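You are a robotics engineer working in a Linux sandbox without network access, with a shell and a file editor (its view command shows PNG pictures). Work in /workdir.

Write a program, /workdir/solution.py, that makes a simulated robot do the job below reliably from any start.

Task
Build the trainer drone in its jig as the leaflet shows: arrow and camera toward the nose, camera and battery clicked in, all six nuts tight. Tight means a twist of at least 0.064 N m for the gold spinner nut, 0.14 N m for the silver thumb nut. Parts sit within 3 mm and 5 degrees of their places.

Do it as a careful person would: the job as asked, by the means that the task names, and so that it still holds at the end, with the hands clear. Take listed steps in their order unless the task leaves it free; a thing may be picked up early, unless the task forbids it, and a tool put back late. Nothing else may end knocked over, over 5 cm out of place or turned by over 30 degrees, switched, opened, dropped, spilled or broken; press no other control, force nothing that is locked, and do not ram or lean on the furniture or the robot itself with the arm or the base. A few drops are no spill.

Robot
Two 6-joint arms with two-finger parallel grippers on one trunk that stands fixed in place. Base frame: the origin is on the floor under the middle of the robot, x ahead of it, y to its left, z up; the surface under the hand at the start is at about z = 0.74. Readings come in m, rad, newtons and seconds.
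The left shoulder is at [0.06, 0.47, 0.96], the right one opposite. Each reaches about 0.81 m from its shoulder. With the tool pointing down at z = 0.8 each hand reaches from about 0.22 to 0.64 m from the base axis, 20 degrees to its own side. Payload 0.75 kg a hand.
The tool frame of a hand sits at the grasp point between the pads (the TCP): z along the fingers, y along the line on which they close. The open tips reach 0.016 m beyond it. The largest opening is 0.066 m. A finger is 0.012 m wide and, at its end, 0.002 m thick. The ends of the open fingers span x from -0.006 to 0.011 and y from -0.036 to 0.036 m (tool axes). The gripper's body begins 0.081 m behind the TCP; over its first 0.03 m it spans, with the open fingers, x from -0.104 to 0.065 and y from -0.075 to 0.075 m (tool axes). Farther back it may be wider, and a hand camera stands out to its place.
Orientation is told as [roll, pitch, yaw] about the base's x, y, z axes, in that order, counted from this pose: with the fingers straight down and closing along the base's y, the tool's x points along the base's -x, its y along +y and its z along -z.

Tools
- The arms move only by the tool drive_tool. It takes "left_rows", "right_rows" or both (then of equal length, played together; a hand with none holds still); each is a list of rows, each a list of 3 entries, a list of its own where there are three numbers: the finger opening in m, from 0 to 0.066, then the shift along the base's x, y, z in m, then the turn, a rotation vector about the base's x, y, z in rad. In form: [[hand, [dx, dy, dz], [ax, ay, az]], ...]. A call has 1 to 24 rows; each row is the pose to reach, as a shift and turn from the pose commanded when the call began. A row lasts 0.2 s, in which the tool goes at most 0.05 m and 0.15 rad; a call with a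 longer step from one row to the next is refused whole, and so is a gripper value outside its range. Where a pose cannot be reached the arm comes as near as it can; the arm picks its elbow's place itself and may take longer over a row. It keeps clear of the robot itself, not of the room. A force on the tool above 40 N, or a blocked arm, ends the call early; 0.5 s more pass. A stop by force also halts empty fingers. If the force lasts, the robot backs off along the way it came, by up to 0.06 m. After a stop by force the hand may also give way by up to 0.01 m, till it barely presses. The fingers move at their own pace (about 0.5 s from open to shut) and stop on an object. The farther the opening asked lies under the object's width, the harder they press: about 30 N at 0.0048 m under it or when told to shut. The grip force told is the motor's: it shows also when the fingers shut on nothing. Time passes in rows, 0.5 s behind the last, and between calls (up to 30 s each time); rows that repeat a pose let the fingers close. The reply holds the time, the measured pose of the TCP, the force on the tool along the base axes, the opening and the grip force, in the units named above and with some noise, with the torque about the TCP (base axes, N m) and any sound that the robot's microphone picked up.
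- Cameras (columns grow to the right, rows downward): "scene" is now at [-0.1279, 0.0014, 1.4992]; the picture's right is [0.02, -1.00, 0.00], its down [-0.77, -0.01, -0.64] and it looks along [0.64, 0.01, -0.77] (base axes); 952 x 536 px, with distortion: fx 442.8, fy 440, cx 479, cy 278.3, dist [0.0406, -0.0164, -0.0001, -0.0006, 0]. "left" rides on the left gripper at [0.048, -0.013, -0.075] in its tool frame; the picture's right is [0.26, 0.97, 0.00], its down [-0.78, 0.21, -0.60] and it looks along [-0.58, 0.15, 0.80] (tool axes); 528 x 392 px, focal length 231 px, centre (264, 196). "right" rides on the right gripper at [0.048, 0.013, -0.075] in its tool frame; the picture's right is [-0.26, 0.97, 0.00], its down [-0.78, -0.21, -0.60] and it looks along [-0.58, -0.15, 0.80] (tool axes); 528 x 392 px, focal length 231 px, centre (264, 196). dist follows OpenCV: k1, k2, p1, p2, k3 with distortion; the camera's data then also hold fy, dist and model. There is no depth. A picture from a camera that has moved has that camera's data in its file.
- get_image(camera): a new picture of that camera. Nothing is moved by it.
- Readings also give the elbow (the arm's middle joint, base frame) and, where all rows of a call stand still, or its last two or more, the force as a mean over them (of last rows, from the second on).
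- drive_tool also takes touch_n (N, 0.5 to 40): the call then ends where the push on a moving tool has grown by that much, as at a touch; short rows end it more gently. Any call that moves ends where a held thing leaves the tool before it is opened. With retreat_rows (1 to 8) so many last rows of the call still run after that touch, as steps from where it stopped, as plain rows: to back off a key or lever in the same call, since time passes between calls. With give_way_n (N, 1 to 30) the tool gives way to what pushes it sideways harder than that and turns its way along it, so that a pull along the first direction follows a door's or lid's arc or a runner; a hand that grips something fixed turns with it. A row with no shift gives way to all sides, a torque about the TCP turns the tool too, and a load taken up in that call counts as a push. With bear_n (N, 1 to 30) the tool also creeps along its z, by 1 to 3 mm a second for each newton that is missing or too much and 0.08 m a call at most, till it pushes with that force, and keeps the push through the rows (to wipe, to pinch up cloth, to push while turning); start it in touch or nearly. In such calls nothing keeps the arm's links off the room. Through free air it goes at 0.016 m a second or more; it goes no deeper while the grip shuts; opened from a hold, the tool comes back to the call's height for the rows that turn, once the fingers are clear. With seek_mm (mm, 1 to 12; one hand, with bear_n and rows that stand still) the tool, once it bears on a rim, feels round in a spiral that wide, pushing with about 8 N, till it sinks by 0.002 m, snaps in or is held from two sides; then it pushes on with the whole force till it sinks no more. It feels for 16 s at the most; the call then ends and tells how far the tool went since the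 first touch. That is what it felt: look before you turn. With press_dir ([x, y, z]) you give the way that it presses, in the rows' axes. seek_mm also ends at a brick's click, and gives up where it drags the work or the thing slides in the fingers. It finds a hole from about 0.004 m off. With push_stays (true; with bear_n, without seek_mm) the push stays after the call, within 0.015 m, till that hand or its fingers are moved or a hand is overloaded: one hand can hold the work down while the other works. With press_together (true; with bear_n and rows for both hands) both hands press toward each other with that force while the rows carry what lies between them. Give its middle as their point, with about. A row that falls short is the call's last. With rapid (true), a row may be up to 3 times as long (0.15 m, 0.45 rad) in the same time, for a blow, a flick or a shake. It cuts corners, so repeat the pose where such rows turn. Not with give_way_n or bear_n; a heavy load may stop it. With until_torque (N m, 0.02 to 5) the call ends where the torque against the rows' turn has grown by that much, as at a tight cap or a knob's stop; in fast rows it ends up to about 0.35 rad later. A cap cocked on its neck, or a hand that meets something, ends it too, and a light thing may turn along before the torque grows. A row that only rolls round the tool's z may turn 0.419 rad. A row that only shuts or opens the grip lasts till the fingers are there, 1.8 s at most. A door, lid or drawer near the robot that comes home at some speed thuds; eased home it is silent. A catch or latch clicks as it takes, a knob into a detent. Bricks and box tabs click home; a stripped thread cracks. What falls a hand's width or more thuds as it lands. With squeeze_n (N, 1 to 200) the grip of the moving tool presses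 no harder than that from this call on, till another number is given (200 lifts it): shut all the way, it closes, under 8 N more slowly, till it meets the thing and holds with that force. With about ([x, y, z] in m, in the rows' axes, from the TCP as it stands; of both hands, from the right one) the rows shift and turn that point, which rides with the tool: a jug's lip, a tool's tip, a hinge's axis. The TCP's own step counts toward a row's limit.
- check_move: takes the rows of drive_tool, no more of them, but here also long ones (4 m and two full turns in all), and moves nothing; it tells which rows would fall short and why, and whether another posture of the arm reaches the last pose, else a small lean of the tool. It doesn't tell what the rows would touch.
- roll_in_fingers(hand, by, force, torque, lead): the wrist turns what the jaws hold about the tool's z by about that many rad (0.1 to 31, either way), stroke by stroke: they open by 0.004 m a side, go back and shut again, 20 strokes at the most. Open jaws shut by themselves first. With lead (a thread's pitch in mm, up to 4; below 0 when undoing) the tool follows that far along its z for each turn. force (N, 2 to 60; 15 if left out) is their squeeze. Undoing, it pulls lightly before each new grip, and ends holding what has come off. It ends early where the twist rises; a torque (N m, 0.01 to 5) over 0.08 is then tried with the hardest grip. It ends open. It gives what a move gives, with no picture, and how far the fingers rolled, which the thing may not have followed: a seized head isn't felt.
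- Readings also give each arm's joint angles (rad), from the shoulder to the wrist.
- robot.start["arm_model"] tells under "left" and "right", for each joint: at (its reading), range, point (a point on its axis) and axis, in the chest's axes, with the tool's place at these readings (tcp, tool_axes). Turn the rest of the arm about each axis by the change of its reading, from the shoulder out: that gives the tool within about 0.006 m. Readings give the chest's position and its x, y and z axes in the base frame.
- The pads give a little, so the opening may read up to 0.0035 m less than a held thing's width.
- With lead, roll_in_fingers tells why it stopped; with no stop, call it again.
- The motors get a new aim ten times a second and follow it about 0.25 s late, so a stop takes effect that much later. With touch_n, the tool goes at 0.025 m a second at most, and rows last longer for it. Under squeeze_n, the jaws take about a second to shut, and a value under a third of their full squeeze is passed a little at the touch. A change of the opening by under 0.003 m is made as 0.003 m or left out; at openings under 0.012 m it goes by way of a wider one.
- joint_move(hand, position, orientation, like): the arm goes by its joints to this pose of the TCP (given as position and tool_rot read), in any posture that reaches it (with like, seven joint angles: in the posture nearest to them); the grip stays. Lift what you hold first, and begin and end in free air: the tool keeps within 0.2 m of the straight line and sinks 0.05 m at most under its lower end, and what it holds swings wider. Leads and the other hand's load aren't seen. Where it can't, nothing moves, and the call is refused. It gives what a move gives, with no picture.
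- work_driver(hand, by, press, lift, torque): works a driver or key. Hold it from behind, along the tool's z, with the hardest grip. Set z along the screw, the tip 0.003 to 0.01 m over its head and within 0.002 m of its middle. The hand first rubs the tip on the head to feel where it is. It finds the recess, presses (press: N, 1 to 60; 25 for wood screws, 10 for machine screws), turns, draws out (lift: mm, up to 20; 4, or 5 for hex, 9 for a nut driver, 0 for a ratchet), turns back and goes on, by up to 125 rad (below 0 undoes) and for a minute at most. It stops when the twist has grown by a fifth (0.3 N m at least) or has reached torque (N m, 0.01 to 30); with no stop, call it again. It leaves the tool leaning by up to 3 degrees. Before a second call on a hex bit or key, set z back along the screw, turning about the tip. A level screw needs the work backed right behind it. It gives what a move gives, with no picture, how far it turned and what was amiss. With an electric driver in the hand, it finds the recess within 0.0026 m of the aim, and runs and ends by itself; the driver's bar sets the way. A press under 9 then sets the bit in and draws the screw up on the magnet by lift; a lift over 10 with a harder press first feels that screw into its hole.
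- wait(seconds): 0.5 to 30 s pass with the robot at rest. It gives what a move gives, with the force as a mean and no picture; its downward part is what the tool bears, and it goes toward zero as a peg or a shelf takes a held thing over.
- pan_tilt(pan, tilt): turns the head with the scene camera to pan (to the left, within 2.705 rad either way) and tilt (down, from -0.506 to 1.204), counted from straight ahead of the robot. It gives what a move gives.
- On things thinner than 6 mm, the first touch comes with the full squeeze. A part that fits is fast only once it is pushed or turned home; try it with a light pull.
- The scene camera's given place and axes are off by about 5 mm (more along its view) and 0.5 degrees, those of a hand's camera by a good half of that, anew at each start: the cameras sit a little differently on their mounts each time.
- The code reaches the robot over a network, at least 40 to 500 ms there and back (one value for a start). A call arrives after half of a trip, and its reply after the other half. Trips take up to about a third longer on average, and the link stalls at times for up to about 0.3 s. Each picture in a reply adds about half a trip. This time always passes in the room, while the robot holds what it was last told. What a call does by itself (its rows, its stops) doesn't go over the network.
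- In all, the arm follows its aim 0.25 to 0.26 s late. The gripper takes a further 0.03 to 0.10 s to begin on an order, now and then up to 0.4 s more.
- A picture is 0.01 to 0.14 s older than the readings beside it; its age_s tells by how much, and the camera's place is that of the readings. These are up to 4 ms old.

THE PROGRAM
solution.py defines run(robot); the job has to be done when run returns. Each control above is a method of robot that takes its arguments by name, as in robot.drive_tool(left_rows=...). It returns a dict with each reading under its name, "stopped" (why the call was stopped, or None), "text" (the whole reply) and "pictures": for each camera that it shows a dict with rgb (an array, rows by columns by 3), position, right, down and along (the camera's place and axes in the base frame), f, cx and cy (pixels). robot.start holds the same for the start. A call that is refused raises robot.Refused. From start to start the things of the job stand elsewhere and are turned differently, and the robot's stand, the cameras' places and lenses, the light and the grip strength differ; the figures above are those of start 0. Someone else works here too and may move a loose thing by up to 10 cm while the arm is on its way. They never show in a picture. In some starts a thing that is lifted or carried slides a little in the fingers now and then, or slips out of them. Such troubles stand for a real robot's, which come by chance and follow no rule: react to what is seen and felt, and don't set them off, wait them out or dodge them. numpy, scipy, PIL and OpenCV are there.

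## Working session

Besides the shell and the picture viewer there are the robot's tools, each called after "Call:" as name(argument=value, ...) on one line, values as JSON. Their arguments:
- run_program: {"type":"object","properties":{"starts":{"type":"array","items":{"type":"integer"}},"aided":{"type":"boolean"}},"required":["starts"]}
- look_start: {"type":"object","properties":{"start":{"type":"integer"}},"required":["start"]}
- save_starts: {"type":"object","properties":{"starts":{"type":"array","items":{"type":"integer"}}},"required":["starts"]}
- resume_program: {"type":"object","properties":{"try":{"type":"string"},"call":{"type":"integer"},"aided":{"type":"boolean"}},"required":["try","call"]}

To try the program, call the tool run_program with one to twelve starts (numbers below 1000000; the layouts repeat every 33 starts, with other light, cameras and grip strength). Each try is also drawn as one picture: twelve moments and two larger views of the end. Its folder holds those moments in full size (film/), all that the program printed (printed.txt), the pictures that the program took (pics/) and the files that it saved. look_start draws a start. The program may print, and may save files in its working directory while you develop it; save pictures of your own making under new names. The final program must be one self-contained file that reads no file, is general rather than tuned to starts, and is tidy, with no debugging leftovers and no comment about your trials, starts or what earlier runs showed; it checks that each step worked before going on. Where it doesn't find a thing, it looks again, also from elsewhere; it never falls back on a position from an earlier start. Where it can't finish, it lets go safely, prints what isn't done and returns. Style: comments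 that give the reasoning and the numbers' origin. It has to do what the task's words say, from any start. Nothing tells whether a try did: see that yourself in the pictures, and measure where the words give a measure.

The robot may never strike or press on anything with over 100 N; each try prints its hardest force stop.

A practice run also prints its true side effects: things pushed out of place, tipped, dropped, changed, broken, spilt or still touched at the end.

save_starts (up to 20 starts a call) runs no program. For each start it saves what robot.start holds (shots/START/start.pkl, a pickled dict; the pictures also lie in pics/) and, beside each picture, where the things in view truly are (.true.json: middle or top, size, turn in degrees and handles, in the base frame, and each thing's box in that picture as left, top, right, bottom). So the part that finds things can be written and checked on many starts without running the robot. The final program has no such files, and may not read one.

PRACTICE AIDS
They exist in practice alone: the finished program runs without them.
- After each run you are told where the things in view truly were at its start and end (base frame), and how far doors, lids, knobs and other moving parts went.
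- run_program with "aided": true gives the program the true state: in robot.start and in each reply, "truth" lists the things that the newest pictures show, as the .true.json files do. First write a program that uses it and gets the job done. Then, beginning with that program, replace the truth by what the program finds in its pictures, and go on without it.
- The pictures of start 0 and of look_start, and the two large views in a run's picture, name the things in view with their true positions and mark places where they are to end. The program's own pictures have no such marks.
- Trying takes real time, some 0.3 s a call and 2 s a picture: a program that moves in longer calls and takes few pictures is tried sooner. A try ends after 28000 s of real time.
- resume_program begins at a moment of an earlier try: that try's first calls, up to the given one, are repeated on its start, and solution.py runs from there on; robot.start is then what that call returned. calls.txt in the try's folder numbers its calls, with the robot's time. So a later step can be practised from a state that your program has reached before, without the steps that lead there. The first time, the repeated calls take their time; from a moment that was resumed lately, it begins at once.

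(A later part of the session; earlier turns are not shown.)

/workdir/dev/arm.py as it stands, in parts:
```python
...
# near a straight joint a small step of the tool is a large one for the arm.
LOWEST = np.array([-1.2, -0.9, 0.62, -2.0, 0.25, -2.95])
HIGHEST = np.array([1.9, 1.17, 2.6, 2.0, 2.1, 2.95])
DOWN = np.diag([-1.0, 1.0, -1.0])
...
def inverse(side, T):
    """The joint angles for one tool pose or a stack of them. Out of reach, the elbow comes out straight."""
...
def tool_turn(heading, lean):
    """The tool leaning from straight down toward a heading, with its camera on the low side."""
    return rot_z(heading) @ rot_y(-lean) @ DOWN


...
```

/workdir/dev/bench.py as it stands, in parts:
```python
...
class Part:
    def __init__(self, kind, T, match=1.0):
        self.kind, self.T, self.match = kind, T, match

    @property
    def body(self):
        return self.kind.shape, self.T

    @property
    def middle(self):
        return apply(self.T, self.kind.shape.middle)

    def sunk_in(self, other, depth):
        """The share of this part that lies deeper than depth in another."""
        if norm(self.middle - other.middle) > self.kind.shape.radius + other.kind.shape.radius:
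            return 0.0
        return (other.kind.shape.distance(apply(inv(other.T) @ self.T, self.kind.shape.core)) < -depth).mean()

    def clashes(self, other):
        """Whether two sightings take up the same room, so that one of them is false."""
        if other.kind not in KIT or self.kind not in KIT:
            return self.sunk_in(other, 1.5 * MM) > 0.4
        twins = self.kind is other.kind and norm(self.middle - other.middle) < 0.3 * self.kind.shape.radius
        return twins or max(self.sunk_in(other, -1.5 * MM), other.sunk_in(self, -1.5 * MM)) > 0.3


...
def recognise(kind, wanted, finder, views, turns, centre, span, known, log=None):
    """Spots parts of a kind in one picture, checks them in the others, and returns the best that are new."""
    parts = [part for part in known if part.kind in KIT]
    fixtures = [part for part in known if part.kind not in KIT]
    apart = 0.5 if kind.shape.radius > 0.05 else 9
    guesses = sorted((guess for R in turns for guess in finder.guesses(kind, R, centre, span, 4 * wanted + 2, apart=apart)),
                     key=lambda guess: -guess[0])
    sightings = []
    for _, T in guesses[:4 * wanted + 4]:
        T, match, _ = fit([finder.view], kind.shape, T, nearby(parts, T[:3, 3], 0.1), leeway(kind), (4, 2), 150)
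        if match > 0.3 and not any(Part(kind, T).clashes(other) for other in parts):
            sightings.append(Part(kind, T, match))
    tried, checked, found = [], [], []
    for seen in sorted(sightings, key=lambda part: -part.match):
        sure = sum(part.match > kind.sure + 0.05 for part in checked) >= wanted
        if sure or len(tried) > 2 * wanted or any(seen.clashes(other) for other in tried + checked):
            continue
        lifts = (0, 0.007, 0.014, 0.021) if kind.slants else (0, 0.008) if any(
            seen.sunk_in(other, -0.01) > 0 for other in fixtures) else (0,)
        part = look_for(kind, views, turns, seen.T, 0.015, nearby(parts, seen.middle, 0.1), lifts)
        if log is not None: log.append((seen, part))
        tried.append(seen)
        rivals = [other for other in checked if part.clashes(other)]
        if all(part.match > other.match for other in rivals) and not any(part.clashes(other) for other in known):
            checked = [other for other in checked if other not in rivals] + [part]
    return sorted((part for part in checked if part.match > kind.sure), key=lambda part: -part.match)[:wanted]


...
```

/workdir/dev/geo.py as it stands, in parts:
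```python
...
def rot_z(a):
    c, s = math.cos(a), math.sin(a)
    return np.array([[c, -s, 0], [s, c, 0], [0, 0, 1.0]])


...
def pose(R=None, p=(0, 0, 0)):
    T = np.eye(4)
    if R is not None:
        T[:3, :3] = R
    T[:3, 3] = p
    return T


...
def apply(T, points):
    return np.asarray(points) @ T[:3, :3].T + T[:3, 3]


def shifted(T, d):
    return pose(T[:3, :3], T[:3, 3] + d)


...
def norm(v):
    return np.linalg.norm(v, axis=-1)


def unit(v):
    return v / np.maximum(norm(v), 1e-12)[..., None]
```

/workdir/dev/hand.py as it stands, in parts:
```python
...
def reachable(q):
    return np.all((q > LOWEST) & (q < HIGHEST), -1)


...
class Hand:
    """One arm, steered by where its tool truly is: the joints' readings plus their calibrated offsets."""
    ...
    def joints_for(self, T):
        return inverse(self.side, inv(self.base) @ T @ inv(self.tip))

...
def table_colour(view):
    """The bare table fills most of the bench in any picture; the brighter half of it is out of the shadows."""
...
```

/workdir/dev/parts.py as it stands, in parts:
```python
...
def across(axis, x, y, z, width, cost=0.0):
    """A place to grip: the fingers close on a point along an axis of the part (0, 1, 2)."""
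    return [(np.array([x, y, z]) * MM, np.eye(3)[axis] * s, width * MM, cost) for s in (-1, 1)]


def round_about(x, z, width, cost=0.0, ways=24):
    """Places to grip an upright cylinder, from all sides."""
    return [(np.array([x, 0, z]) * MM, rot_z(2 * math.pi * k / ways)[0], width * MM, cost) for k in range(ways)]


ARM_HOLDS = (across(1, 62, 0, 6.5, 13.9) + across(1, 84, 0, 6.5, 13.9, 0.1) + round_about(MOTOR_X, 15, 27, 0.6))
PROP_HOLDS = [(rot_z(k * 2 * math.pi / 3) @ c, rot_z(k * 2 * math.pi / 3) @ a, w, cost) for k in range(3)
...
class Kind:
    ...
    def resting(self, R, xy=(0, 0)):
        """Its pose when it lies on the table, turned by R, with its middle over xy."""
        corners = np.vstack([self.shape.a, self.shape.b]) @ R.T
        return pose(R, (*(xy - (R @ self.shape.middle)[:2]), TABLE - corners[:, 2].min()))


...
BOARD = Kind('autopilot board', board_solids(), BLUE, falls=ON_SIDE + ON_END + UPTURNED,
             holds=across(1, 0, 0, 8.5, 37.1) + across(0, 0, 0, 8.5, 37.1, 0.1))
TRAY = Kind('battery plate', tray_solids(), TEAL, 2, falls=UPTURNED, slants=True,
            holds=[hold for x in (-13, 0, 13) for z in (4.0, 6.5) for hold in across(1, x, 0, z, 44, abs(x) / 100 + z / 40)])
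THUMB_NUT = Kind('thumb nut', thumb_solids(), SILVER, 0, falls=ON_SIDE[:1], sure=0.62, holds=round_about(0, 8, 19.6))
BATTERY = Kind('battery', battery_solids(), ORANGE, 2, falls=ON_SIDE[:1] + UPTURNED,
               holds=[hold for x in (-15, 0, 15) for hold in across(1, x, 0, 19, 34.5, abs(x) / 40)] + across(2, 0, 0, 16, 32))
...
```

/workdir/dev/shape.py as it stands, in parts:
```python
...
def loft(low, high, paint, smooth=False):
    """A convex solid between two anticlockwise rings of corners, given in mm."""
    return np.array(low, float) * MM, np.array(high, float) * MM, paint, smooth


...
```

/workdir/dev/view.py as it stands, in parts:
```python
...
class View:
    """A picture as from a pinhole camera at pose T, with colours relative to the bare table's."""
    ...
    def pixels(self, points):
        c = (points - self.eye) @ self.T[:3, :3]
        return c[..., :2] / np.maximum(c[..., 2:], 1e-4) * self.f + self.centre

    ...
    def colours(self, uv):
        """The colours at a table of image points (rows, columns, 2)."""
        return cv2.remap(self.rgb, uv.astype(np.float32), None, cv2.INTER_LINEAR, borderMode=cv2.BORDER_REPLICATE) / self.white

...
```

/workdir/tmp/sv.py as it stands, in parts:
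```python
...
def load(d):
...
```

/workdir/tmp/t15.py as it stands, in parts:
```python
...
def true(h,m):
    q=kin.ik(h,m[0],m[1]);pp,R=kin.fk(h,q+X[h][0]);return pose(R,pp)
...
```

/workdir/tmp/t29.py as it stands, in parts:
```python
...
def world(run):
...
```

```bash
cd /workdir; python - <<'EOF'
p='dev/bench.py';s=open(p).read()
s=s.replace("""    def sunk_in(self""","""    @property
    def foot(self):
        \"\"\"How high its lowest corner is above the table.\"\"\"
        return apply(self.T, np.vstack([self.kind.shape.a, self.kind.shape.b]))[:, 2].min() - TABLE

    def sunk_in(self""")
s=s.replace("""        if all(part.match > other.match for other in rivals) and not any(part.clashes(other) for other in known):
""","""        if (part.foot > -(8 if kind.slants else 4) * MM and all(part.match > other.match for other in rivals)
                and not any(part.clashes(other) for other in known)):
""")
open(p,'w').write(s)
EOF
cat > dev/plan.py <<'EOF'
from bench import *
#--
# The point of the pads that is set on a hold: 3 mm up from the fingertips, in the middle of their width.
PAD = np.array([3.0, 0, 13.0]) * MM
HOVER = 0.05


def skin(low, high, spacing):
    """Points all over the sides and the first end of a four-sided loft."""
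    low, high = np.array(low, float), np.array(high, float)
    u, v, w = (np.linspace(0, 1, int(length / spacing) + 2) for length in (
        norm(high[1] - high[0]), norm(high[3] - high[0]), norm(high[0] - low[0])))
    u, v, w = (x.reshape(-1, 1) for x in np.meshgrid(u, v, w))
    c = low[:, None] * (1 - w) + high[:, None] * w
    points = (c[0] * (1 - u) + c[1] * u) * (1 - v) + (c[3] * (1 - u) + c[2] * u) * v
    return points[((u % 1 == 0) | (v % 1 == 0) | (w == 0)).ravel()] * MM


def hand_points():
    """Points on the hand in the tool's frame, and with which finger each moves (1, -1, or 0 for none).

    The blocks are the rail, the unused camera, the wrist and the hand's camera, each grown by 3 mm.
    """
    rings = [[(x0, y0, z), (x1, y0, z), (x1, y1, z), (x0, y1, z)] for z, x0, x1, y0, y1 in FINGER_SECTIONS]
    finger = np.vstack([skin(a, b, spacing) for a, b, spacing in zip(rings, rings[1:], (4.5, 7, 9, 10))])
    blocks = np.vstack([skin(*([(x0, -y, z), (x1, -y, z), (x1, y, z), (x0, y, z)] for z in (z0, z1)), spacing)
                        for x0, x1, y, z0, z1, spacing in ((-40, 28, 78, -72, -108, 9), (-107, -52, 24, -78, -133, 9),
                                                           (-38, 38, 33, -108, -200, 20), (34, 62, 26, -61, -89, 9))])
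    sides = np.r_[np.ones(len(finger)), -np.ones(len(finger)), np.zeros(len(blocks))]
    return np.vstack([finger, finger * (1, -1, 1), blocks]).astype(np.float32), sides.astype(np.float32)


HAND, FINGER_SIDE = hand_points()


def hand_at(tools, openings, some=slice(None)):
    """The hand's points for a stack of tool poses."""
    tools = np.asarray(tools, np.float32)
    spread = np.multiply.outer(np.broadcast_to(openings, len(tools)) / 2, FINGER_SIDE[some]).astype(np.float32)
    return HAND[some] @ tools[:, :3, :3].transpose(0, 2, 1) + tools[:, None, :3, 3] + spread[..., None] * tools[:, None, :3, 1]


class Room:
    """A map of how high things stand on the bench, in cells of 1 mm. Hands come and go from above."""

    CORNER, CELLS = np.array([0.1, -0.8]), np.array([950, 1600])

    def __init__(self, bodies):
        self.maps = {0: np.full(self.CELLS, TABLE, np.float32)}
        for shape, T in bodies:
            for (low, high, _, _), normals, offsets in zip(shape.solids, shape.normals, shape.offsets):
                corners = apply(T, np.vstack([low, high]))
                cells = np.rint((corners[:, :2] - self.CORNER) / MM).astype(np.int32)
                (i0, j0), (i1, j1) = np.clip([cells.min(0), cells.max(0) + 1], 0, self.CELLS)
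                if i0 == i1 or j0 == j1:
                    continue
                inside = np.zeros((i1 - i0, j1 - j0), np.uint8)
                cv2.fillConvexPoly(inside, cv2.convexHull((cells - (i0, j0))[:, ::-1].astype(np.int32)), 1)
                x, y = np.ogrid[i0:i1, j0:j1]
                x, y, top = x * MM + self.CORNER[0] - T[0, 3], y * MM + self.CORNER[1] - T[1, 3], corners[:, 2].max()
                for n, offset in zip(normals @ T[:3, :3].T, offsets):
                    if n[2] > 0.2:
                        top = np.minimum(top, T[2, 3] + (offset - n[0] * x - n[1] * y) / n[2])
                patch = self.maps[0][i0:i1, j0:j1]
                np.maximum(patch, top * inside, out=patch)

    def headroom(self, points, margin):
        """The least height of each set of points above all that lies within margin (mm) of them."""
        if margin not in self.maps:
            self.maps[margin] = cv2.dilate(self.maps[0], cv2.getStructuringElement(cv2.MORPH_ELLIPSE, (2 * margin + 1,) * 2))
        i, j = (np.clip((points[..., k] - np.float32(self.CORNER[k] - MM / 2)) * np.float32(1 / MM), 0, self.CELLS[k] - 1)
                .astype(np.int32) for k in (0, 1))
        return (points[..., 2] - self.maps[margin][i, j]).min(-1)


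class Grips:
    """All ways to hold a kind: the tool's poses in the part's frame, turned round each hold's closing axis."""

    def __init__(self, kind):
        rows = []
        for centre, axis, width, cost in kind.holds:
            ahead = -UP if abs(axis[2]) < 0.5 else np.array([1.0, 0, 0])
            for angle in np.radians(np.arange(-180, 180, 6)):
                z = rot(axis * angle) @ ahead
                R = np.column_stack([np.cross(axis, z), axis, z])
                if any((lie @ z)[2] < -0.45 for lie in kind.rests + kind.falls if abs(lie[2] @ axis) < 0.5) or z[2] < -0.45:
                    rows.append((pose(R, centre - R @ PAD), centre, width, cost))
        T, centre, width, cost = (np.array(column) for column in zip(*rows))
        # The open fingers and the rest of the hand have to keep off the part itself.
        free = np.ones(len(T), bool)
        for first in range(0, len(T), 100):
            points = hand_at(T[first:first + 100], width[first:first + 100] + 6 * MM)
            for ball, normals, offsets in zip(kind.shape.balls, kind.shape.normals, kind.shape.offsets):
                grip, point = np.nonzero(((points - ball[:3].astype(np.float32)) ** 2).sum(-1) < (ball[3] + MM) ** 2)
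                free[first + grip[(points[grip, point] @ normals.T - offsets).max(1) < 0.3 * MM]] = False
        self.T, self.centre, self.width, self.cost = T[free], centre[free], width[free], cost[free]


GRIPS = {}


def grips_of(kind):
    if kind not in GRIPS:
        GRIPS[kind] = Grips(kind)
    return GRIPS[kind]


def strain(hand, tools):
    """A cost for how near each pose takes the arm to its limits; infinite beyond them."""
    q = hand.joints_for(tools)
    slack = np.minimum(q - LOWEST, HIGHEST - q) / (0.2, 0.08, 0.35, 0.3, 0.3, 0.15)
    return np.where(reachable(q), (np.maximum(0, 1 - slack) ** 2).sum(-1), np.inf)


def ease(hand, kind, T, exact=False):
    """The cost of each grip on a part at pose T, the things round it aside.

    Where the place has to be exact, it also counts how flat the camera looks at it.
    """
    grips = grips_of(kind)
    tools = T @ grips.T
    cost = np.full(len(tools), np.inf)
    k = np.flatnonzero((tools[:, 2, 2] < -0.5) & (abs(tools[:, 2, 1]) < 0.6))
    tools = tools[k]
    above = tools + np.outer(np.r_[UP, 0], [0, 0, 0, HOVER])
    flat = 1 - unit(tools[:, :3, :3] @ (hand.mount[:3, 3] - PAD))[:, 2]
    cost[k] = (grips.cost[k] / 2 + np.maximum(strain(hand, tools), strain(hand, above))
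               + 1.5 * (1 + tools[:, 2, 2]) + (1.5 if exact else 0.5) * flat)
    return cost


def crowding(room, tools, width):
    """A cost for how near the hand, its fingers open by 4 mm a side or shut, comes to things; infinite if it touches."""
    cost = np.zeros(len(tools))
    for first in range(0, len(tools), 100):
        k = slice(first, first + 100)
        points = np.hstack([hand_at(tools[k], width[k] + 8 * MM), hand_at(tools[k], width[k], slice(0, 0 + 2 * (FINGER_SIDE > 0).sum(), 2))])
        cost[k] = sum(price * (room.headroom(points, margin) < -0.5 * MM) for margin, price in ((3, 1.0), (6, 0.4), (10, 0.15)))
        cost[k][room.headroom(points, 1) < -0.5 * MM] = np.inf
    return cost


def cheapest(kind, cost, places, batch=60, most=900):
    """The grip that costs least once the crowding at some places, each a room and the part's pose in it, is added."""
    grips, best, pick = grips_of(kind), np.inf, None
    order = np.argsort(cost)[:most]
    order = order[np.isfinite(cost[order])]
    for first in range(0, len(order), batch):
        k = order[first:first + batch]
        total = cost[k]
        for room, T in places:
            k, total = k[total < best], total[total < best]
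            total = total + crowding(room, T @ grips.T[k], grips.width[k])
        if len(k) and total.min() < best:
            best, pick = total.min(), k[total.argmin()]
    return best, pick


class Move:
    """One carry: a hand takes a part with a grip and sets it down at a pose."""

    def __init__(self, cost, hand, grip, goal, final):
        self.cost, self.hand, self.grip, self.goal, self.final = cost, hand, grip, goal, final


def direct(hands, part, seats, room, penalty):
    """The best way to take a part straight to one of its seats."""
    moves = []
    for hand in hands:
        take = ease(hand, part.kind, part.T) + penalty
        for seat in seats:
            cost, grip = cheapest(part.kind, take + ease(hand, part.kind, seat, True), [(room, part.T), (room, seat)])
            moves.append(Move(cost, hand, grip, seat, True))
    return min(moves, key=lambda move: move.cost)


def resting_places(kind, room, bare, count=7):
    """Free spots of the bench, spread out and as near as may be to where both hands reach."""
    spots = np.stack(np.meshgrid(np.arange(0.26, 0.62, 0.01), np.arange(-0.5, 0.51, 0.01)), -1).reshape(-1, 2)
    yaws = np.radians(np.arange(0, 360 // (kind.fold or 1), 30 if kind.fold < 2 else 20))
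    corners = np.vstack([kind.shape.a, kind.shape.core])[::3]
    places = []
    for R in kind.rests:
        lying = np.array([kind.resting(rot_z(yaw) @ R) for yaw in (yaws if kind.fold or R[2, 2] < 0.9 else [0])])
        outlines = np.array([apply(T, corners) for T in lying]) * (1, 1, 0) + (0, 0, TABLE)
        points = (outlines + np.pad(spots, ((0, 0), (0, 1)))[:, None, None]).astype(np.float32)
        free = (room.headroom(points, 12) > -0.5 * MM) & bare(points)
        roomy = room.headroom(points, 25) > -0.5 * MM
        far = np.max([norm(spots - shoulder[:2]) for shoulder in SHOULDER.values()], 0)
        worth = free.mean(1) + 0.5 * roomy.mean(1) - 3 * far - 9 * ~free.any(1)
        for _ in range(count):
            i = worth.argmax()
            places += [(shifted(T, (*spots[i], 0)), 0.3 * ~ok) for T, ok in zip(lying[free[i]], roomy[i][free[i]])]
            worth[norm(spots - spots[i]) < 0.075] = -np.inf
    return places


def by_relay(hands, part, seats, room, bare, penalty):
    """The best first carry of a way that sets the part down on the bench and takes it up anew.

    Where one such stop is not enough, it is the carry that brings the part nearest to being taken on.
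    """
    kind, ways = part.kind, []
    take = {hand: ease(hand, kind, part.T) + penalty for hand in hands}
    give = {(hand, i): ease(hand, kind, seat, True) for hand in hands for i, seat in enumerate(seats)}
    grips = grips_of(kind)
    for table, poses in ((take, [part.T] * len(hands)), (give, seats * len(hands))):
        for cost, T in zip(table.values(), poses):
            k = np.flatnonzero(np.isfinite(cost))
            cost[k] += crowding(room, T @ grips.T[k], grips.width[k])
    give = {hand: np.min([cost for (h, _), cost in give.items() if h is hand], 0) for hand in hands}
    onward = min(hands, key=lambda hand: give[hand].min())
    for T, tight in resting_places(kind, room, bare):
        here = {hand: ease(hand, kind, T) for hand in hands}
        first, second = (min(((table[hand] + here[hand]).min(), k) for k, hand in enumerate(hands)) for table in (take, give))
        stuck = 8 + 5 * norm(T[:2, 3] - SHOULDER[onward.side][:2]) + 2 * (T[2, 2] < 0.9)
        ways.append((first[0] + min(second[0], stuck) + tight, tight, stuck, T, here))
    best = Move(np.inf, None, None, None, False)
    for bound, tight, stuck, T, here in sorted(ways, key=lambda way: way[0]):
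        if bound >= best.cost - 0.1:
            break
        onward_cost = min(min(cheapest(kind, give[hand] + here[hand], [(room, T)], most=120)[0] for hand in hands), stuck)
        for hand in hands:
            cost, grip = cheapest(kind, take[hand] + here[hand], [(room, T)], most=120)
            if cost + onward_cost + tight < best.cost:
                best = Move(cost + onward_cost + tight, hand, grip, T, False)
    return best


def next_move(hands, part, seats, room, bare, penalty=0.0):
    """A stop on the way costs time and adds a chance of dropping the part, which is worth about 1.5."""
    straight = direct(hands, part, seats, room, penalty)
    if straight.cost < 3.0:
        return straight
    stop = by_relay(hands, part, seats, room, bare, penalty)
    return straight if straight.cost < stop.cost + 1.5 else stop


def seats_in(jig):
    """The leaflet's steps in their order, each a kind and where it goes. The jig's x runs to the tail."""
    def at(x, y, z, degrees=0):
        return jig @ pose(rot_z(math.radians(degrees)), np.array([x, y, z]) * MM)

    arms, clamp = DECK + PLATE, DECK + PLATE + BAR
    tray, prop = clamp + TUBE, arms + MOTOR
    motors = {d: MOTOR_X * rot_z(math.radians(d))[:2, 0] for d in (45, -45, 135, -135)}
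    return ([(BOTTOM, at(0, 0, DECK))]
            + [(GREY_ARM if abs(d) < 90 else RED_ARM, at(0, 0, arms, d)) for d in motors]
            + [(CLAMP_PLATE, at(0, 0, clamp)), (CAMERA, at(SOCKET_X, 0, arms)), (BOARD, at(0, 0, clamp + 2)), (TRAY, at(0, 0, tray))]
            + [(THUMB_NUT, at(x, 0, tray + PLATE)) for x in (STUD_X, -STUD_X)] + [(BATTERY, at(0, 0, tray + PLATE))]
            + [(BLUE_PROP if d in (45, -135) else WHITE_PROP, at(*xy, prop)) for d, xy in motors.items()]
            + [(SPINNER, at(*xy, prop + HUB)) for xy in motors.values()])


def alike(kind, seat):
    """All poses in which a part does as well as in a seat. A propeller or a nut may be turned anyhow."""
    count = {0: 1, 3: 8}.get(kind.fold, kind.fold)
    return [seat @ pose(rot_z(2 * math.pi * k / (count * (3 if kind.fold == 3 else 1)))) for k in range(count)]
EOF
cat > tmp/t30.py <<'EOF'
import sys;sys.path.insert(0,'dev')
from plan import *
import pickle,time
np.set_printoptions(precision=3,suppress=True,linewidth=200)
KINDS={k.name:k for k in list(KIT)+[JIG,RACK,PEG_BOARD,LEAFLET]}
class Rb: start=pickle.load(open('shots/0/start.pkl','rb'))
hands=[Hand(Rb,s) for s in SHOULDER]
t=time.time();print(len(HAND),[len(grips_of(k).T) for k in KIT],time.time()-t)
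def desc(m,p):
    G=grips_of(p.kind);o=f'{m.hand.side[0]}{m.cost:.1f}('
    for T in(p.T,m.goal): R=(T@G.T[m.grip])[:3,:3];o+=f'{math.degrees(math.asin(-R[2,0])):.0f} '
    return o[:-1]+')'
for run in sys.argv[1:]:
    W=[Part(KINDS[n],T) for n,T in pickle.load(open(run+'/world.pkl','rb'))];jig=W[0].T;loose=[p for p in W if p.kind in KIT];t=time.time();out=[]
    bare=lambda P:((P[...,0]>jig[0,3]-.22)&(abs(P[...,1]-jig[1,3])<.6)).all(-1)
    for kind,seat in seats_in(jig):
        p=min((p for p in loose if p.kind is kind),key=lambda p:norm(p.middle-seat[:3,3]));loose.remove(p);room=Room([x.body for x in W if x is not p]);o=kind.name[:5]+':'
        for k in range(4):
            m=next_move(hands,p,alike(kind,seat),room,bare)
            if not np.isfinite(m.cost): o+='FAIL';break
            o+=desc(m,p);p.T=m.goal
            if m.final: break
        else: o+='LOOP'
        p.T=seat if not m.final else p.T;out.append(o)
    print(run,jig[:2,3],round(time.time()-t),' '.join(out))
EOF
python tmp/t30.py runs/010_start{0,6,7}
```

```text
1975 [1279, 1168, 504, 255, 255, 294, 706, 706, 240, 360, 636, 636] 5.786850214004517
runs/010_start0 [ 0.502 -0.049] 8 botto:r0.7(-36 -36) grey :r1.4(-4 -6)l1.3(-36 -36) grey :r0.8(-17 -18) red m:r0.8(-18 -18) red m:r0.3(-4 -6) clamp:r0.7(-12 -12) camer:l1.9(-29 60)r0.2(-12 -12) autop:r0.4(-18 -18) batte:r0.9(12 18) thumb:r2.6(-36 -36) thumb:l0.4(-6 -6)r0.4(-6 -6) batte:r0.3(-25 -24) blue :l2.2(-31 -30) white:l13.7(-5 -6)l13.2(-6 -6)l13.2(-6 -6)l13.2(-6 -6)LOOP white:l1.3(-8 -6) blue :l2.2(-35 -36) spinn:l11.9(-6 -6)l2.8(48 -42)l1.4(-36 -36) spinn:l12.4(-12 -12)r12.0(-6 -6)r12.0(-6 -6)r12.0(-6 -6)LOOP spinn:l2.6(30 -60) spinn:l2.3(48 -42)
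runs/010_start6 [ 0.555 -0.004] 11 botto:r0.6(-19 -12)r0.3(-24 -24) grey :r2.0(-11 -12)l1.4(-36 -36) grey :r1.3(-35 -36) red m:r1.7(-28 -30) red m:r0.6(14 12) clamp:r1.0(-30 -30) camer:r2.5(-30 60)r0.4(-24 -24) autop:r1.9(-6 -6)r1.8(-42 -42) batte:FAIL thumb:l10.8(-7 -6)l10.2(-6 -6)l10.2(-6 -6)l10.2(-6 -6)LOOP thumb:l0.9(-6 -6)r0.8(-36 -36) batte:r1.3(-46 -48) blue :l2.2(-36 -36) white:l11.8(-7 -6)l11.8(-6 -6)l11.8(-6 -6)l11.8(-6 -6)LOOP white:l1.3(-11 -12) blue :l2.2(-36 -36) spinn:l12.2(-12 -12)l12.2(-6 -6)l12.2(-6 -6)l12.2(-6 -6)LOOP spinn:r12.3(-18 -18)r12.2(-6 -6)r12.2(-6 -6)r12.2(-6 -6)LOOP spinn:l1.9(42 -48) spinn:l2.5(-6 -6)l2.4(48 -42)
runs/010_start7 [ 0.503 -0.148] 8 botto:r0.1(-9 -12) grey :r1.1(-29 -30) grey :r0.3(-5 -6) red m:r0.2(-7 -6) red m:r0.6(-12 -12) clamp:r0.7(-19 -18) camer:r12.3(-25 -24)r11.5(-12 -12)r1.9(-30 60)r0.2(-12 -12) autop:FAIL batte:r0.3(-12 -12) thumb:r0.3(-12 -12) thumb:r0.3(-12 -12) batte:r0.2(-12 -12) blue :l6.0(48 48) white:r2.3(32 30) white:l1.8(-25 -24) blue :l13.2(-5 -6)l12.3(-6 -6)l12.3(-6 -6)l12.3(-6 -6)LOOP spinn:l12.4(-12 -12)l2.7(48 -42)r1.2(-36 -36) spinn:l2.1(48 -42)r0.8(-18 -18) spinn:l2.9(-30 60) spinn:l2.0(-6 -6)r1.9(48 -42)
```

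```bash
cd /workdir; cat > tmp/t31.py <<'EOF'
import json,collections,numpy as np,pickle
D=collections.defaultdict(list);J=pickle.load(open('tmp/jigs.pkl','rb'))
for s in range(33):
    seen={}
    for c in ('scene','left','right'):
        for t in json.load(open(f'shots/{s}/pics/000_{c}.true.json'))['things']: seen[(t['name'],tuple(t['centre']))]=t
    for (n,c),t in seen.items():
        d=min((np.hypot(c[0]-.06,c[1]-y),np.degrees(np.arctan2(c[1]-y,c[0]-.06))) for y in(.47,-.47))
        if d[0]>.63: D[n].append(f"{s}:({c[0]:.2f},{c[1]:.2f}) d{d[0]:.2f} off{((t['yaw']+90-d[1])+90)%180-90:.0f} t{t['tilt']}")
for n,l in D.items(): print(n,len(l),'; '.join(l))
print(type(J));print([tuple((J[s] if not isinstance(J[s],tuple) else J[s][0])[:2,3].round(2).tolist()) for s in range(33)])
EOF
python tmp/t31.py
```

```text
bottom plate 13 0:(0.67,-0.17) d0.68 off67 t0; 1:(0.62,0.10) d0.67 off-70 t0; 6:(0.61,-0.13) d0.65 off-49 t8; 8:(0.64,-0.17) d0.65 off-20 t5; 13:(0.67,-0.12) d0.70 off75 t0; 14:(0.68,-0.23) d0.67 off-54 t15; 17:(0.64,-0.13) d0.67 off79 t3; 18:(0.67,-0.18) d0.68 off67 t0; 20:(0.64,-0.19) d0.65 off28 t5; 22:(0.59,-0.10) d0.65 off-58 t2; 23:(0.65,0.14) d0.68 off-41 t6; 25:(0.60,-0.15) d0.63 off-32 t0; 26:(0.60,-0.13) d0.64 off5 t4
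trainer battery 2 1:(0.58,-0.06) d0.66 off-12 t0; 16:(0.61,0.07) d0.67 off13 t0
clamp plate 5 4:(0.73,-0.28) d0.70 off55 t0; 7:(0.71,-0.39) d0.66 off-52 t0; 11:(0.78,-0.34) d0.73 off-26 t0; 12:(0.63,-0.18) d0.64 off87 t8; 24:(0.65,-0.02) d0.74 off68 t7
battery plate 1 6:(0.75,-0.26) d0.72 off-41 t0
autopilot board 5 7:(0.61,-0.01) d0.72 off31 t0; 8:(0.67,-0.09) d0.71 off-38 t0; 14:(0.59,0.10) d0.65 off-54 t0; 19:(0.57,0.05) d0.66 off-86 t0; 25:(0.66,0.06) d0.72 off-33 t0
blue propeller 5 7:(0.59,0.09) d0.65 off-54 t0; 11:(0.64,0.19) d0.64 off-64 t0; 14:(0.64,0.19) d0.64 off-64 t0; 31:(0.59,0.09) d0.65 off-54 t0; 32:(0.61,0.15) d0.63 off-53 t9
yellow camera 2 7:(0.53,-0.01) d0.66 off-83 t90; 29:(0.64,-0.09) d0.70 off-88 t90
silver thumb nut 9 10:(0.69,0.20) d0.68 off-47 t0; 12:(0.53,0.03) d0.64 off50 t0; 15:(0.68,0.17) d0.69 off48 t0; 23:(0.67,0.26) d0.64 off36 t0; 24:(0.59,0.13) d0.63 off-3 t0; 25:(0.65,0.16) d0.67 off28 t0; 29:(0.64,0.09) d0.70 off-88 t0; 30:(0.69,0.24) d0.67 off77 t0; 31:(0.60,0.10) d0.66 off21 t0
<class 'dict'>
[(0.51, -0.05), (0.46, 0.11), (0.51, -0.1), (0.51, 0.01), (0.51, -0.04), (0.46, -0.0), (0.55, -0.01), (0.52, -0.14), (0.51, 0.0), (0.46, 0.0), (0.49, 0.0), (0.55, -0.05), (0.51, -0.09), (0.51, -0.07), (0.54, -0.05), (0.5, 0.04), (0.45, -0.04), (0.5, 0.05), (0.51, 0.04), (0.51, -0.1), (0.5, -0.1), (0.45, 0.01), (0.51, 0.05), (0.51, 0.15), (0.5, -0.01), (0.49, -0.0), (0.45, 0.0), (0.52, -0.11), (0.55, -0.01), (0.5, -0.06), (0.5, 0.04), (0.5, -0.15), (0.49, -0.1)]
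```

```bash
cd /workdir; cat > tmp/t32.py <<'EOF'
import sys;sys.path.insert(0,'dev')
from plan import *
import pickle
print([ (j['range']) for j in pickle.load(open('shots/0/start.pkl','rb'))['arm_model']['right']['joints']])
for hi,lo in((1.17,.62),(1.2,.5)):
  HIGHEST[1]=hi;LOWEST[2]=lo;print(hi,lo)
  for z in(.748,.80):
    for off in(0,22,45):
      o=[]
      for lean in(0,20,30,40,50,55,60):
        R=tool_turn(math.radians(off),math.radians(lean));d=np.arange(.5,.85,.002)
        T=np.array([pose(R,SHOULDER['right']*(1,1,0)+(x,0,z)-R@PAD) for x in d]);q=inverse('right',T)
        ok=np.all(((q>LOWEST)&(q<HIGHEST))[:,:3],1);i=np.flatnonzero(ok)[-1];o.append(f'{d[i]:.3f}({q[i,2]:.2f},{q[i,3]:.1f},{q[i,4]:.2f})')
      print(z,off,' '.join(o))
EOF
python tmp/t32.py
```

```text
Traceback (most recent call last):
  File "/workdir/tmp/t32.py", line 4, in <module>
    print([ (j['range']) for j in pickle.load(open('shots/0/start.pkl','rb'))['arm_model']['right']['joints']])
                                  ~~~~~~~~~~~~~~~~~~~~~~~~~~~~~~~~~~~~~~~~~~~~~~~~~~~~~~~~~~~~~~~~~^^^^^^^^^^
KeyError: 'joints'
```

```bash
cd /workdir; sed -i "s/^print(\[ (j.*/print(str(pickle.load(open('shots\/0\/start.pkl','rb'))['arm_model']['right'])[:1100])/" tmp/t32.py; python tmp/t32.py
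```

```text
{'at': [0.88645, 0.18727, 0.0, 1.37096, 0.0, 1.59366, 0.88401], 'range': [[-3.05433, 3.05433], [-1.81514, 1.22173], [0.0, 0.0], [0.03491, 3.10669], [-3.05433, 3.05433], [-1.8326, 2.19911], [-3.05433, 3.05433]], 'point': [[0.06, -0.47, -0.0481], [0.06, -0.47, 0.0], [0.06, -0.47, 0.0], [0.1323, -0.3814, 0.2837], [0.2587, -0.2264, 0.2862], [0.322, -0.149, 0.2874], [0.3213, -0.1498, 0.1827]], 'axis': [[0.0, 0.0, 1.0], [-0.7748, 0.6322, 0.0], [0.0, 0.0, 0.0], [-0.7748, 0.6322, 0.0], [0.6322, 0.7747, 0.0125], [-0.7748, 0.6322, 0.0], [-0.0065, -0.008, -0.9999]], 'slides': [False, False, False, False, False, False, False], 'tcp': [0.3207, -0.1506, 0.0877], 'tool_axes': [[-1.0, -0.0016, 0.0058], [-0.0016, 1.0, -0.008], [-0.0058, -0.008, -1.0]]}
1.17 0.62
0.748 0 0.588(0.64,0.0,1.35) 0.660(0.66,0.0,0.97) 0.690(0.70,0.0,0.75) 0.712(0.79,0.0,0.49) 0.728(0.88,0.0,0.23) 0.732(0.93,0.0,0.09) 0.732(0.99,3.1,0.06)
0.748 22 0.588(0.65,0.0,1.35) 0.654(0.66,0.2,1.01) 0.680(0.72,0.3,0.81) 0.700(0.79,0.5,0.61) 0.714(0.87,0.9,0.47) 0.716(0.92,1.2,0.43) 0.714(1.00,1.6,0.44)
0.748 45 0.590(0.63,0.0,1.36) 0.638(0.65,0.3,1.11) 0.654(0.72,0.5,0.98) 0.666(0.78,0.7,0.89) 0.670(0.87,1.0,0.84) 0.668(0.93,1.2,0.84) 0.664(0.98,1.3,0.86)
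0.8 0 0.586(0.64,0.0,1.44) 0.660(0.64,0.0,1.07) 0.694(0.65,0.0,0.86) 0.726(0.64,0.0,0.66) 0.748(0.70,0.0,0.41) 0.756(0.73,0.0,0.28) 0.760(0.79,0.0,0.13)
0.8 22 0.586(0.64,0.0,1.44) 0.654(0.64,0.2,1.10) 0.686(0.63,0.3,0.93) 0.714(0.64,0.4,0.76) 0.734(0.69,0.7,0.59) 0.740(0.73,0.9,0.52) 0.742(0.80,1.2,0.47)
0.8 45 0.586(0.65,0.0,1.43) 0.638(0.63,0.3,1.21) 0.660(0.63,0.5,1.10) 0.678(0.65,0.7,1.01) 0.690(0.69,0.9,0.94) 0.692(0.74,1.0,0.92) 0.692(0.79,1.2,0.91)
1.2 0.5
0.748 0 0.592(0.58,0.0,1.38) 0.664(0.59,0.0,1.00) 0.694(0.65,0.0,0.78) 0.718(0.72,0.0,0.53) 0.734(0.81,0.0,0.26) 0.738(0.87,0.0,0.12) 0.740(0.92,3.1,0.03)
0.748 22 0.594(0.55,0.0,1.40) 0.658(0.60,0.2,1.04) 0.684(0.66,0.3,0.83) 0.706(0.72,0.5,0.65) 0.720(0.80,0.9,0.49) 0.722(0.87,1.2,0.44) 0.722(0.93,1.5,0.44)
0.748 45 0.594(0.56,0.0,1.39) 0.640(0.62,0.3,1.13) 0.658(0.66,0.5,1.01) 0.670(0.73,0.7,0.91) 0.676(0.81,1.0,0.86) 0.674(0.87,1.2,0.85) 0.670(0.93,1.3,0.87)
0.8 0 0.592(0.53,0.0,1.49) 0.666(0.53,0.0,1.12) 0.702(0.51,0.0,0.93) 0.732(0.53,0.0,0.71) 0.752(0.64,0.0,0.44) 0.760(0.68,0.0,0.31) 0.764(0.75,0.0,0.16)
0.8 22 0.592(0.54,0.0,1.49) 0.660(0.54,0.2,1.15) 0.692(0.53,0.3,0.98) 0.720(0.53,0.4,0.81) 0.738(0.63,0.7,0.62) 0.744(0.68,0.9,0.54) 0.748(0.73,1.1,0.48)
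0.8 45 0.594(0.51,0.0,1.50) 0.644(0.52,0.3,1.26) 0.666(0.53,0.4,1.15) 0.684(0.55,0.6,1.05) 0.694(0.64,0.9,0.96) 0.696(0.69,1.0,0.93) 0.696(0.74,1.2,0.92)
```

```bash
cd /workdir; python - <<'EOF'
p='dev/parts.py';s=open(p).read()
s=s.replace('''ARM_HOLDS = (''','''# A hold that costs this much or more is too uncertain for fitting a part, but will do to bring it nearer.
ROUGH = 2.0


def askew(holds, degrees, width):
    """The same holds with the fingers turned about the part's z, where the reach allows no square grip."""
    return [(centre, rot_z(math.radians(degrees) * s) @ axis, width * MM, ROUGH + degrees / 45)
            for centre, axis, _, _ in holds for s in (-1, 1)]


BOARD_HOLDS = across(1, 0, 0, 8.5, 37.1) + across(0, 0, 0, 8.5, 37.1, 0.1)
BOARD_HOLDS += askew(BOARD_HOLDS, 15, 43) + askew(BOARD_HOLDS, 30, 50) + askew(BOARD_HOLDS[:2], 45, 50.5)
TRAY_HOLDS = [hold for x in (-13, 0, 13) for z in (4.0, 6.5) for hold in across(1, x, 0, z, 44, abs(x) / 100 + z / 40)]
TRAY_HOLDS += askew(across(1, -6, 0, 6.5, 44) + across(1, 6, 0, 6.5, 44), 25, 56)
ARM_HOLDS = (''')
s=s.replace(""",
             holds=across(1, 0, 0, 8.5, 37.1) + across(0, 0, 0, 8.5, 37.1, 0.1))""",", holds=BOARD_HOLDS)")
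s=s.replace(""",
            holds=[hold for x in (-13, 0, 13) for z in (4.0, 6.5) for hold in across(1, x, 0, z, 44, abs(x) / 100 + z / 40)])""",", holds=TRAY_HOLDS)")
s=s.replace("sure=0.62, holds=round_about(0, 8, 19.6))","sure=0.62,\n                 holds=round_about(0, 8, 19.6) + round_about(0, 11, 19.6, 0.6))")
open(p,'w').write(s)
p='dev/arm.py';s=open(p).read()
s=s.replace("-0.9, 0.62,","-0.9, 0.58,").replace("1.9, 1.17,","1.9, 1.19,")
open(p,'w').write(s)
p='dev/plan.py';s=open(p).read()
s=s.replace("(abs(tools[:, 2, 1]) < 0.6))","(abs(tools[:, 2, 1]) < 0.6) & ((grips.cost < ROUGH) | (not exact)))")
s=s.replace("slice(0, 0 + 2 *","slice(0, 2 *")
open(p,'w').write(s)
s=open('tmp/t30.py').read()
s=s.replace("m=next_move(hands,p,alike(kind,seat),room,bare)","m=next_move(hands,p,alike(kind,shifted(seat,UP*(.007 if kind.fold==0 else .004 if kind.fold==3 else 0))),room,bare)").replace("p.T=seat if not m.final else p.T;","p.T=seat;")
open('tmp/t30.py','w').write(s)
EOF
python tmp/t30.py runs/010_start{0,6,7}
```

```text
1975 [1279, 1168, 768, 255, 255, 294, 706, 706, 1368, 360, 636, 1272] 6.535722732543945
runs/010_start0 [ 0.502 -0.049] 9 botto:r0.6(-36 -36) grey :r1.3(-4 -6)l1.2(-36 -36) grey :r0.8(-17 -18) red m:r0.8(-18 -18) red m:r0.3(-4 -6) clamp:r0.7(-12 -12) camer:l1.9(-29 60)r0.2(-12 -12) autop:r0.3(-18 -18) batte:r0.8(12 18) thumb:r1.0(-36 -36) thumb:l0.5(-24 -24) batte:r0.3(-19 -18) blue :l2.1(-31 -30) white:l13.7(-5 -6)l13.2(-6 -6)l13.2(-6 -6)l13.2(-6 -6)LOOP white:l1.3(-8 -6) blue :l2.2(-35 -36) spinn:l11.9(-6 -6)l11.9(-6 -6)l11.9(-6 -6)l11.9(-6 -6)LOOP spinn:l12.4(-12 -12)r12.0(-6 -6)r12.0(-6 -6)r12.0(-6 -6)LOOP spinn:l2.6(30 -60) spinn:l2.2(48 -42)
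runs/010_start6 [ 0.555 -0.004] 10 botto:r0.6(-12 -6)r0.3(-24 -24) grey :r1.8(5 6)l1.3(-36 -36) grey :r1.2(-35 -36) red m:r1.6(-28 -30) red m:r0.6(14 12) clamp:r1.0(-30 -30) camer:r2.5(-30 60)r0.4(-24 -24) autop:r1.5(-6 -6)r1.4(-42 -42) batte:FAIL thumb:l1.8(-7 -6)r1.2(-42 -42) thumb:l0.5(-24 -24) batte:r1.2(-46 -48) blue :l2.1(-36 -36) white:l4.5(-7 -6)r4.3(42 42) white:l1.3(-11 -12) blue :l2.2(-36 -36) spinn:l12.2(-12 -12)l2.7(-42 48)l1.4(-42 -42) spinn:r12.8(-18 -18)r12.2(-6 -6)r12.2(-6 -6)r12.2(-6 -6)LOOP spinn:l1.9(42 -48) spinn:l2.3(-6 -6)l2.3(48 -42)
runs/010_start7 [ 0.503 -0.148] 9 botto:r0.1(-9 -12) grey :r1.1(-29 -30) grey :r0.2(-5 -6) red m:r0.2(-7 -6) red m:r0.6(-12 -12) clamp:r0.7(-19 -18) camer:r12.3(-25 -24)r11.5(-12 -12)r1.9(-30 60)r0.2(-12 -12) autop:FAIL batte:r0.3(-12 -12) thumb:r0.3(-12 -12) thumb:r0.3(-12 -12) batte:r0.2(-12 -12) blue :l4.8(48 48) white:r1.9(26 24) white:l1.6(-19 -18) blue :l13.2(-5 -6)l12.3(-6 -6)l12.3(-6 -6)l12.3(-6 -6)LOOP spinn:l15.5(-0 -0)l1.9(54 -36)r0.5(-30 -30) spinn:l1.6(54 -36)r0.2(-12 -12) spinn:l3.5(-30 60) spinn:l1.4(-42 48)r0.2(-12 -12)
```

```bash
cd /workdir; python - <<'EOF'
p='dev/plan.py';s=open(p).read()
s=s.replace("""HAND, FINGER_SIDE = hand_points()
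""","""HAND, FINGER_SIDE = hand_points()
CORNERS = np.unique((HAND @ np.array([(x, y, z) for x in (-2, -1, -0.3, 0.3, 1, 2) for y in (-0.3, 0.3) for z in (1,)]).T).argmax(0))
""")
s=s.replace("""    tools = tools[k]
    above =""","""    k = k[hand_at(tools[k], grips.width[k], CORNERS)[..., 2].min(1, initial=9) > TABLE - 0.5 * MM]
    tools = tools[k]
    above =""")
open(p,'w').write(s)
EOF
cat > tmp/t33.py <<'EOF'
import sys;a=sys.argv[1:];sys.argv=sys.argv[:1];exec(open('tmp/t30.py').read())
def why(run,kind,seat=None):
    W=[Part(KINDS[n],T) for n,T in pickle.load(open(run+'/world.pkl','rb'))];p=[p for p in W if p.kind is kind][0];room=Room([x.body for x in W if x is not p]);G=grips_of(kind)
    for h in hands:
        c=ease(h,kind,p.T);k=np.flatnonzero(np.isfinite(c));print(kind.name,p.middle,p.foot,h.side,len(k),np.isfinite(crowding(room,p.T@G.T[k],G.width[k])).sum())
why('runs/010_start6',TRAY);why('runs/010_start7',BOARD)
ims=[]
for run in('runs/010_start0','runs/010_start7'):
    W=[Part(KINDS[n],T) for n,T in pickle.load(open(run+'/world.pkl','rb'))];jig=W[0].T
    W=[p for p in W if p.kind not in KIT or p.kind.fold==3 or p.kind is SPINNER]+[Part(k,T) for k,T in seats_in(jig)[:12]];room=Room([x.body for x in W])
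    bare=lambda P:((P[...,0]>jig[0,3]-.22)&(abs(P[...,1]-jig[1,3])<.6)).all(-1)
    im=cv2.applyColorMap(np.clip((room.maps[0]-TABLE)*3000+(room.maps[0]>TABLE)*30,0,255).astype(np.uint8),cv2.COLORMAP_TURBO)
    for T,t in resting_places(WHITE_PROP,room,bare): cv2.circle(im,tuple(int(x) for x in ((T[:2,3]-room.CORNER)/MM)[::-1]),3,(255,255,255),-1)
    ims.append(im[100:700,200:1400][::-1,::-1])
cv2.imwrite('tmp/m.png',np.vstack(ims))
EOF
python tmp/t33.py
```

```text
1975 [1279, 1168, 768, 255, 255, 294, 706, 706, 1368, 360, 636, 1272] 6.999323129653931
battery plate [ 0.747 -0.268  0.744] -0.002541927545077871 left 0 0
battery plate [ 0.747 -0.268  0.744] -0.002541927545077871 right 0 0
autopilot board [ 0.613 -0.006  0.746] -0.0032111684681682684 left 0 0
autopilot board [ 0.613 -0.006  0.746] -0.0032111684681682684 right 0 0
```

View /workdir/tmp/m.png

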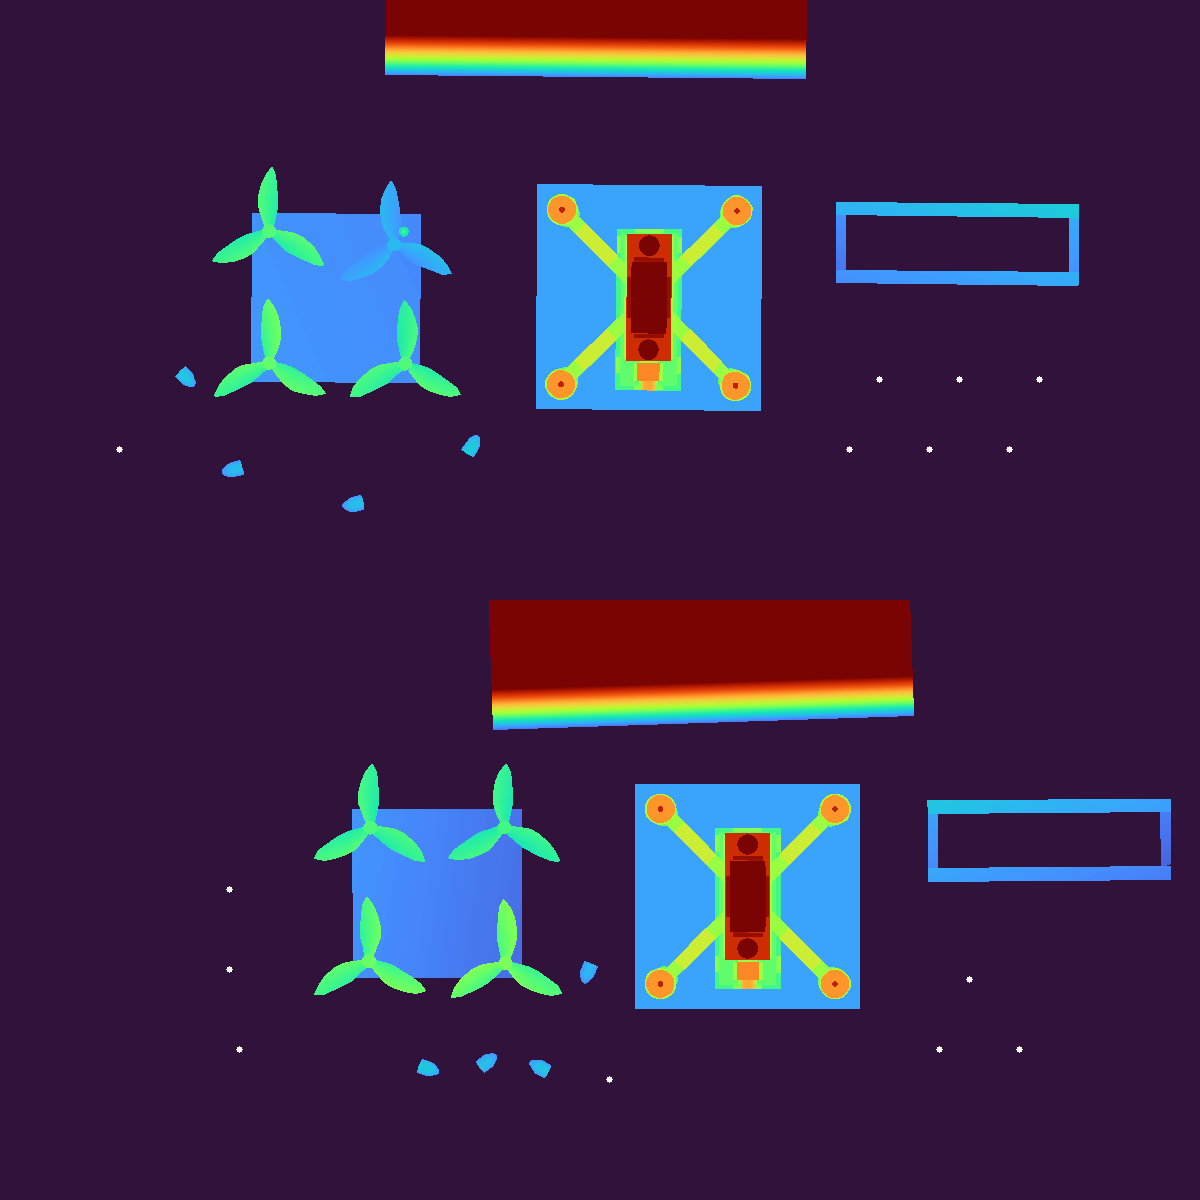

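```bash
cd /workdir; cat > tmp/t34.py <<'EOF'
from sv import *
J=pickle.load(open('tmp/jigs.pkl','rb'));rows=[];out=[]
for s in range(33):
    p=pickle.load(open(f'shots/{s}/start.pkl','rb'))['pictures']['scene'];v=View(p,1.0);v=View(p,table_colour(v));T=J[s] if not isinstance(J[s],tuple) else J[s][0]
    xs=np.arange(-.12,-.36,-.002);g=apply(T,np.stack([*np.meshgrid(xs,np.arange(-.25,.25,.01)),np.zeros((50,len(xs)))],-1))
    L=np.median(v.colours(v.pixels(g)).mean(2),0);rows.append(L)
    d=np.log(L[:-3]/L[3:]);i=np.argmax(d>0.25);out.append(int(round(xs[i+2]*1e3)))
print(out)
cv2.imwrite('tmp/m.png',cv2.resize(np.clip(np.array(rows)*200,0,255).astype(np.uint8),None,fx=6,fy=8,interpolation=0))
EOF
python tmp/t34.py
```

```text
[-242, -172, -242, -242, -226, -170, -244, -242, -224, -234, -242, -258, -226, -242, -244, -242, -230, -242, -242, -242, -242, -232, -242, -242, -242, -226, -232, -226, -260, -242, -242, -226, -242]
```

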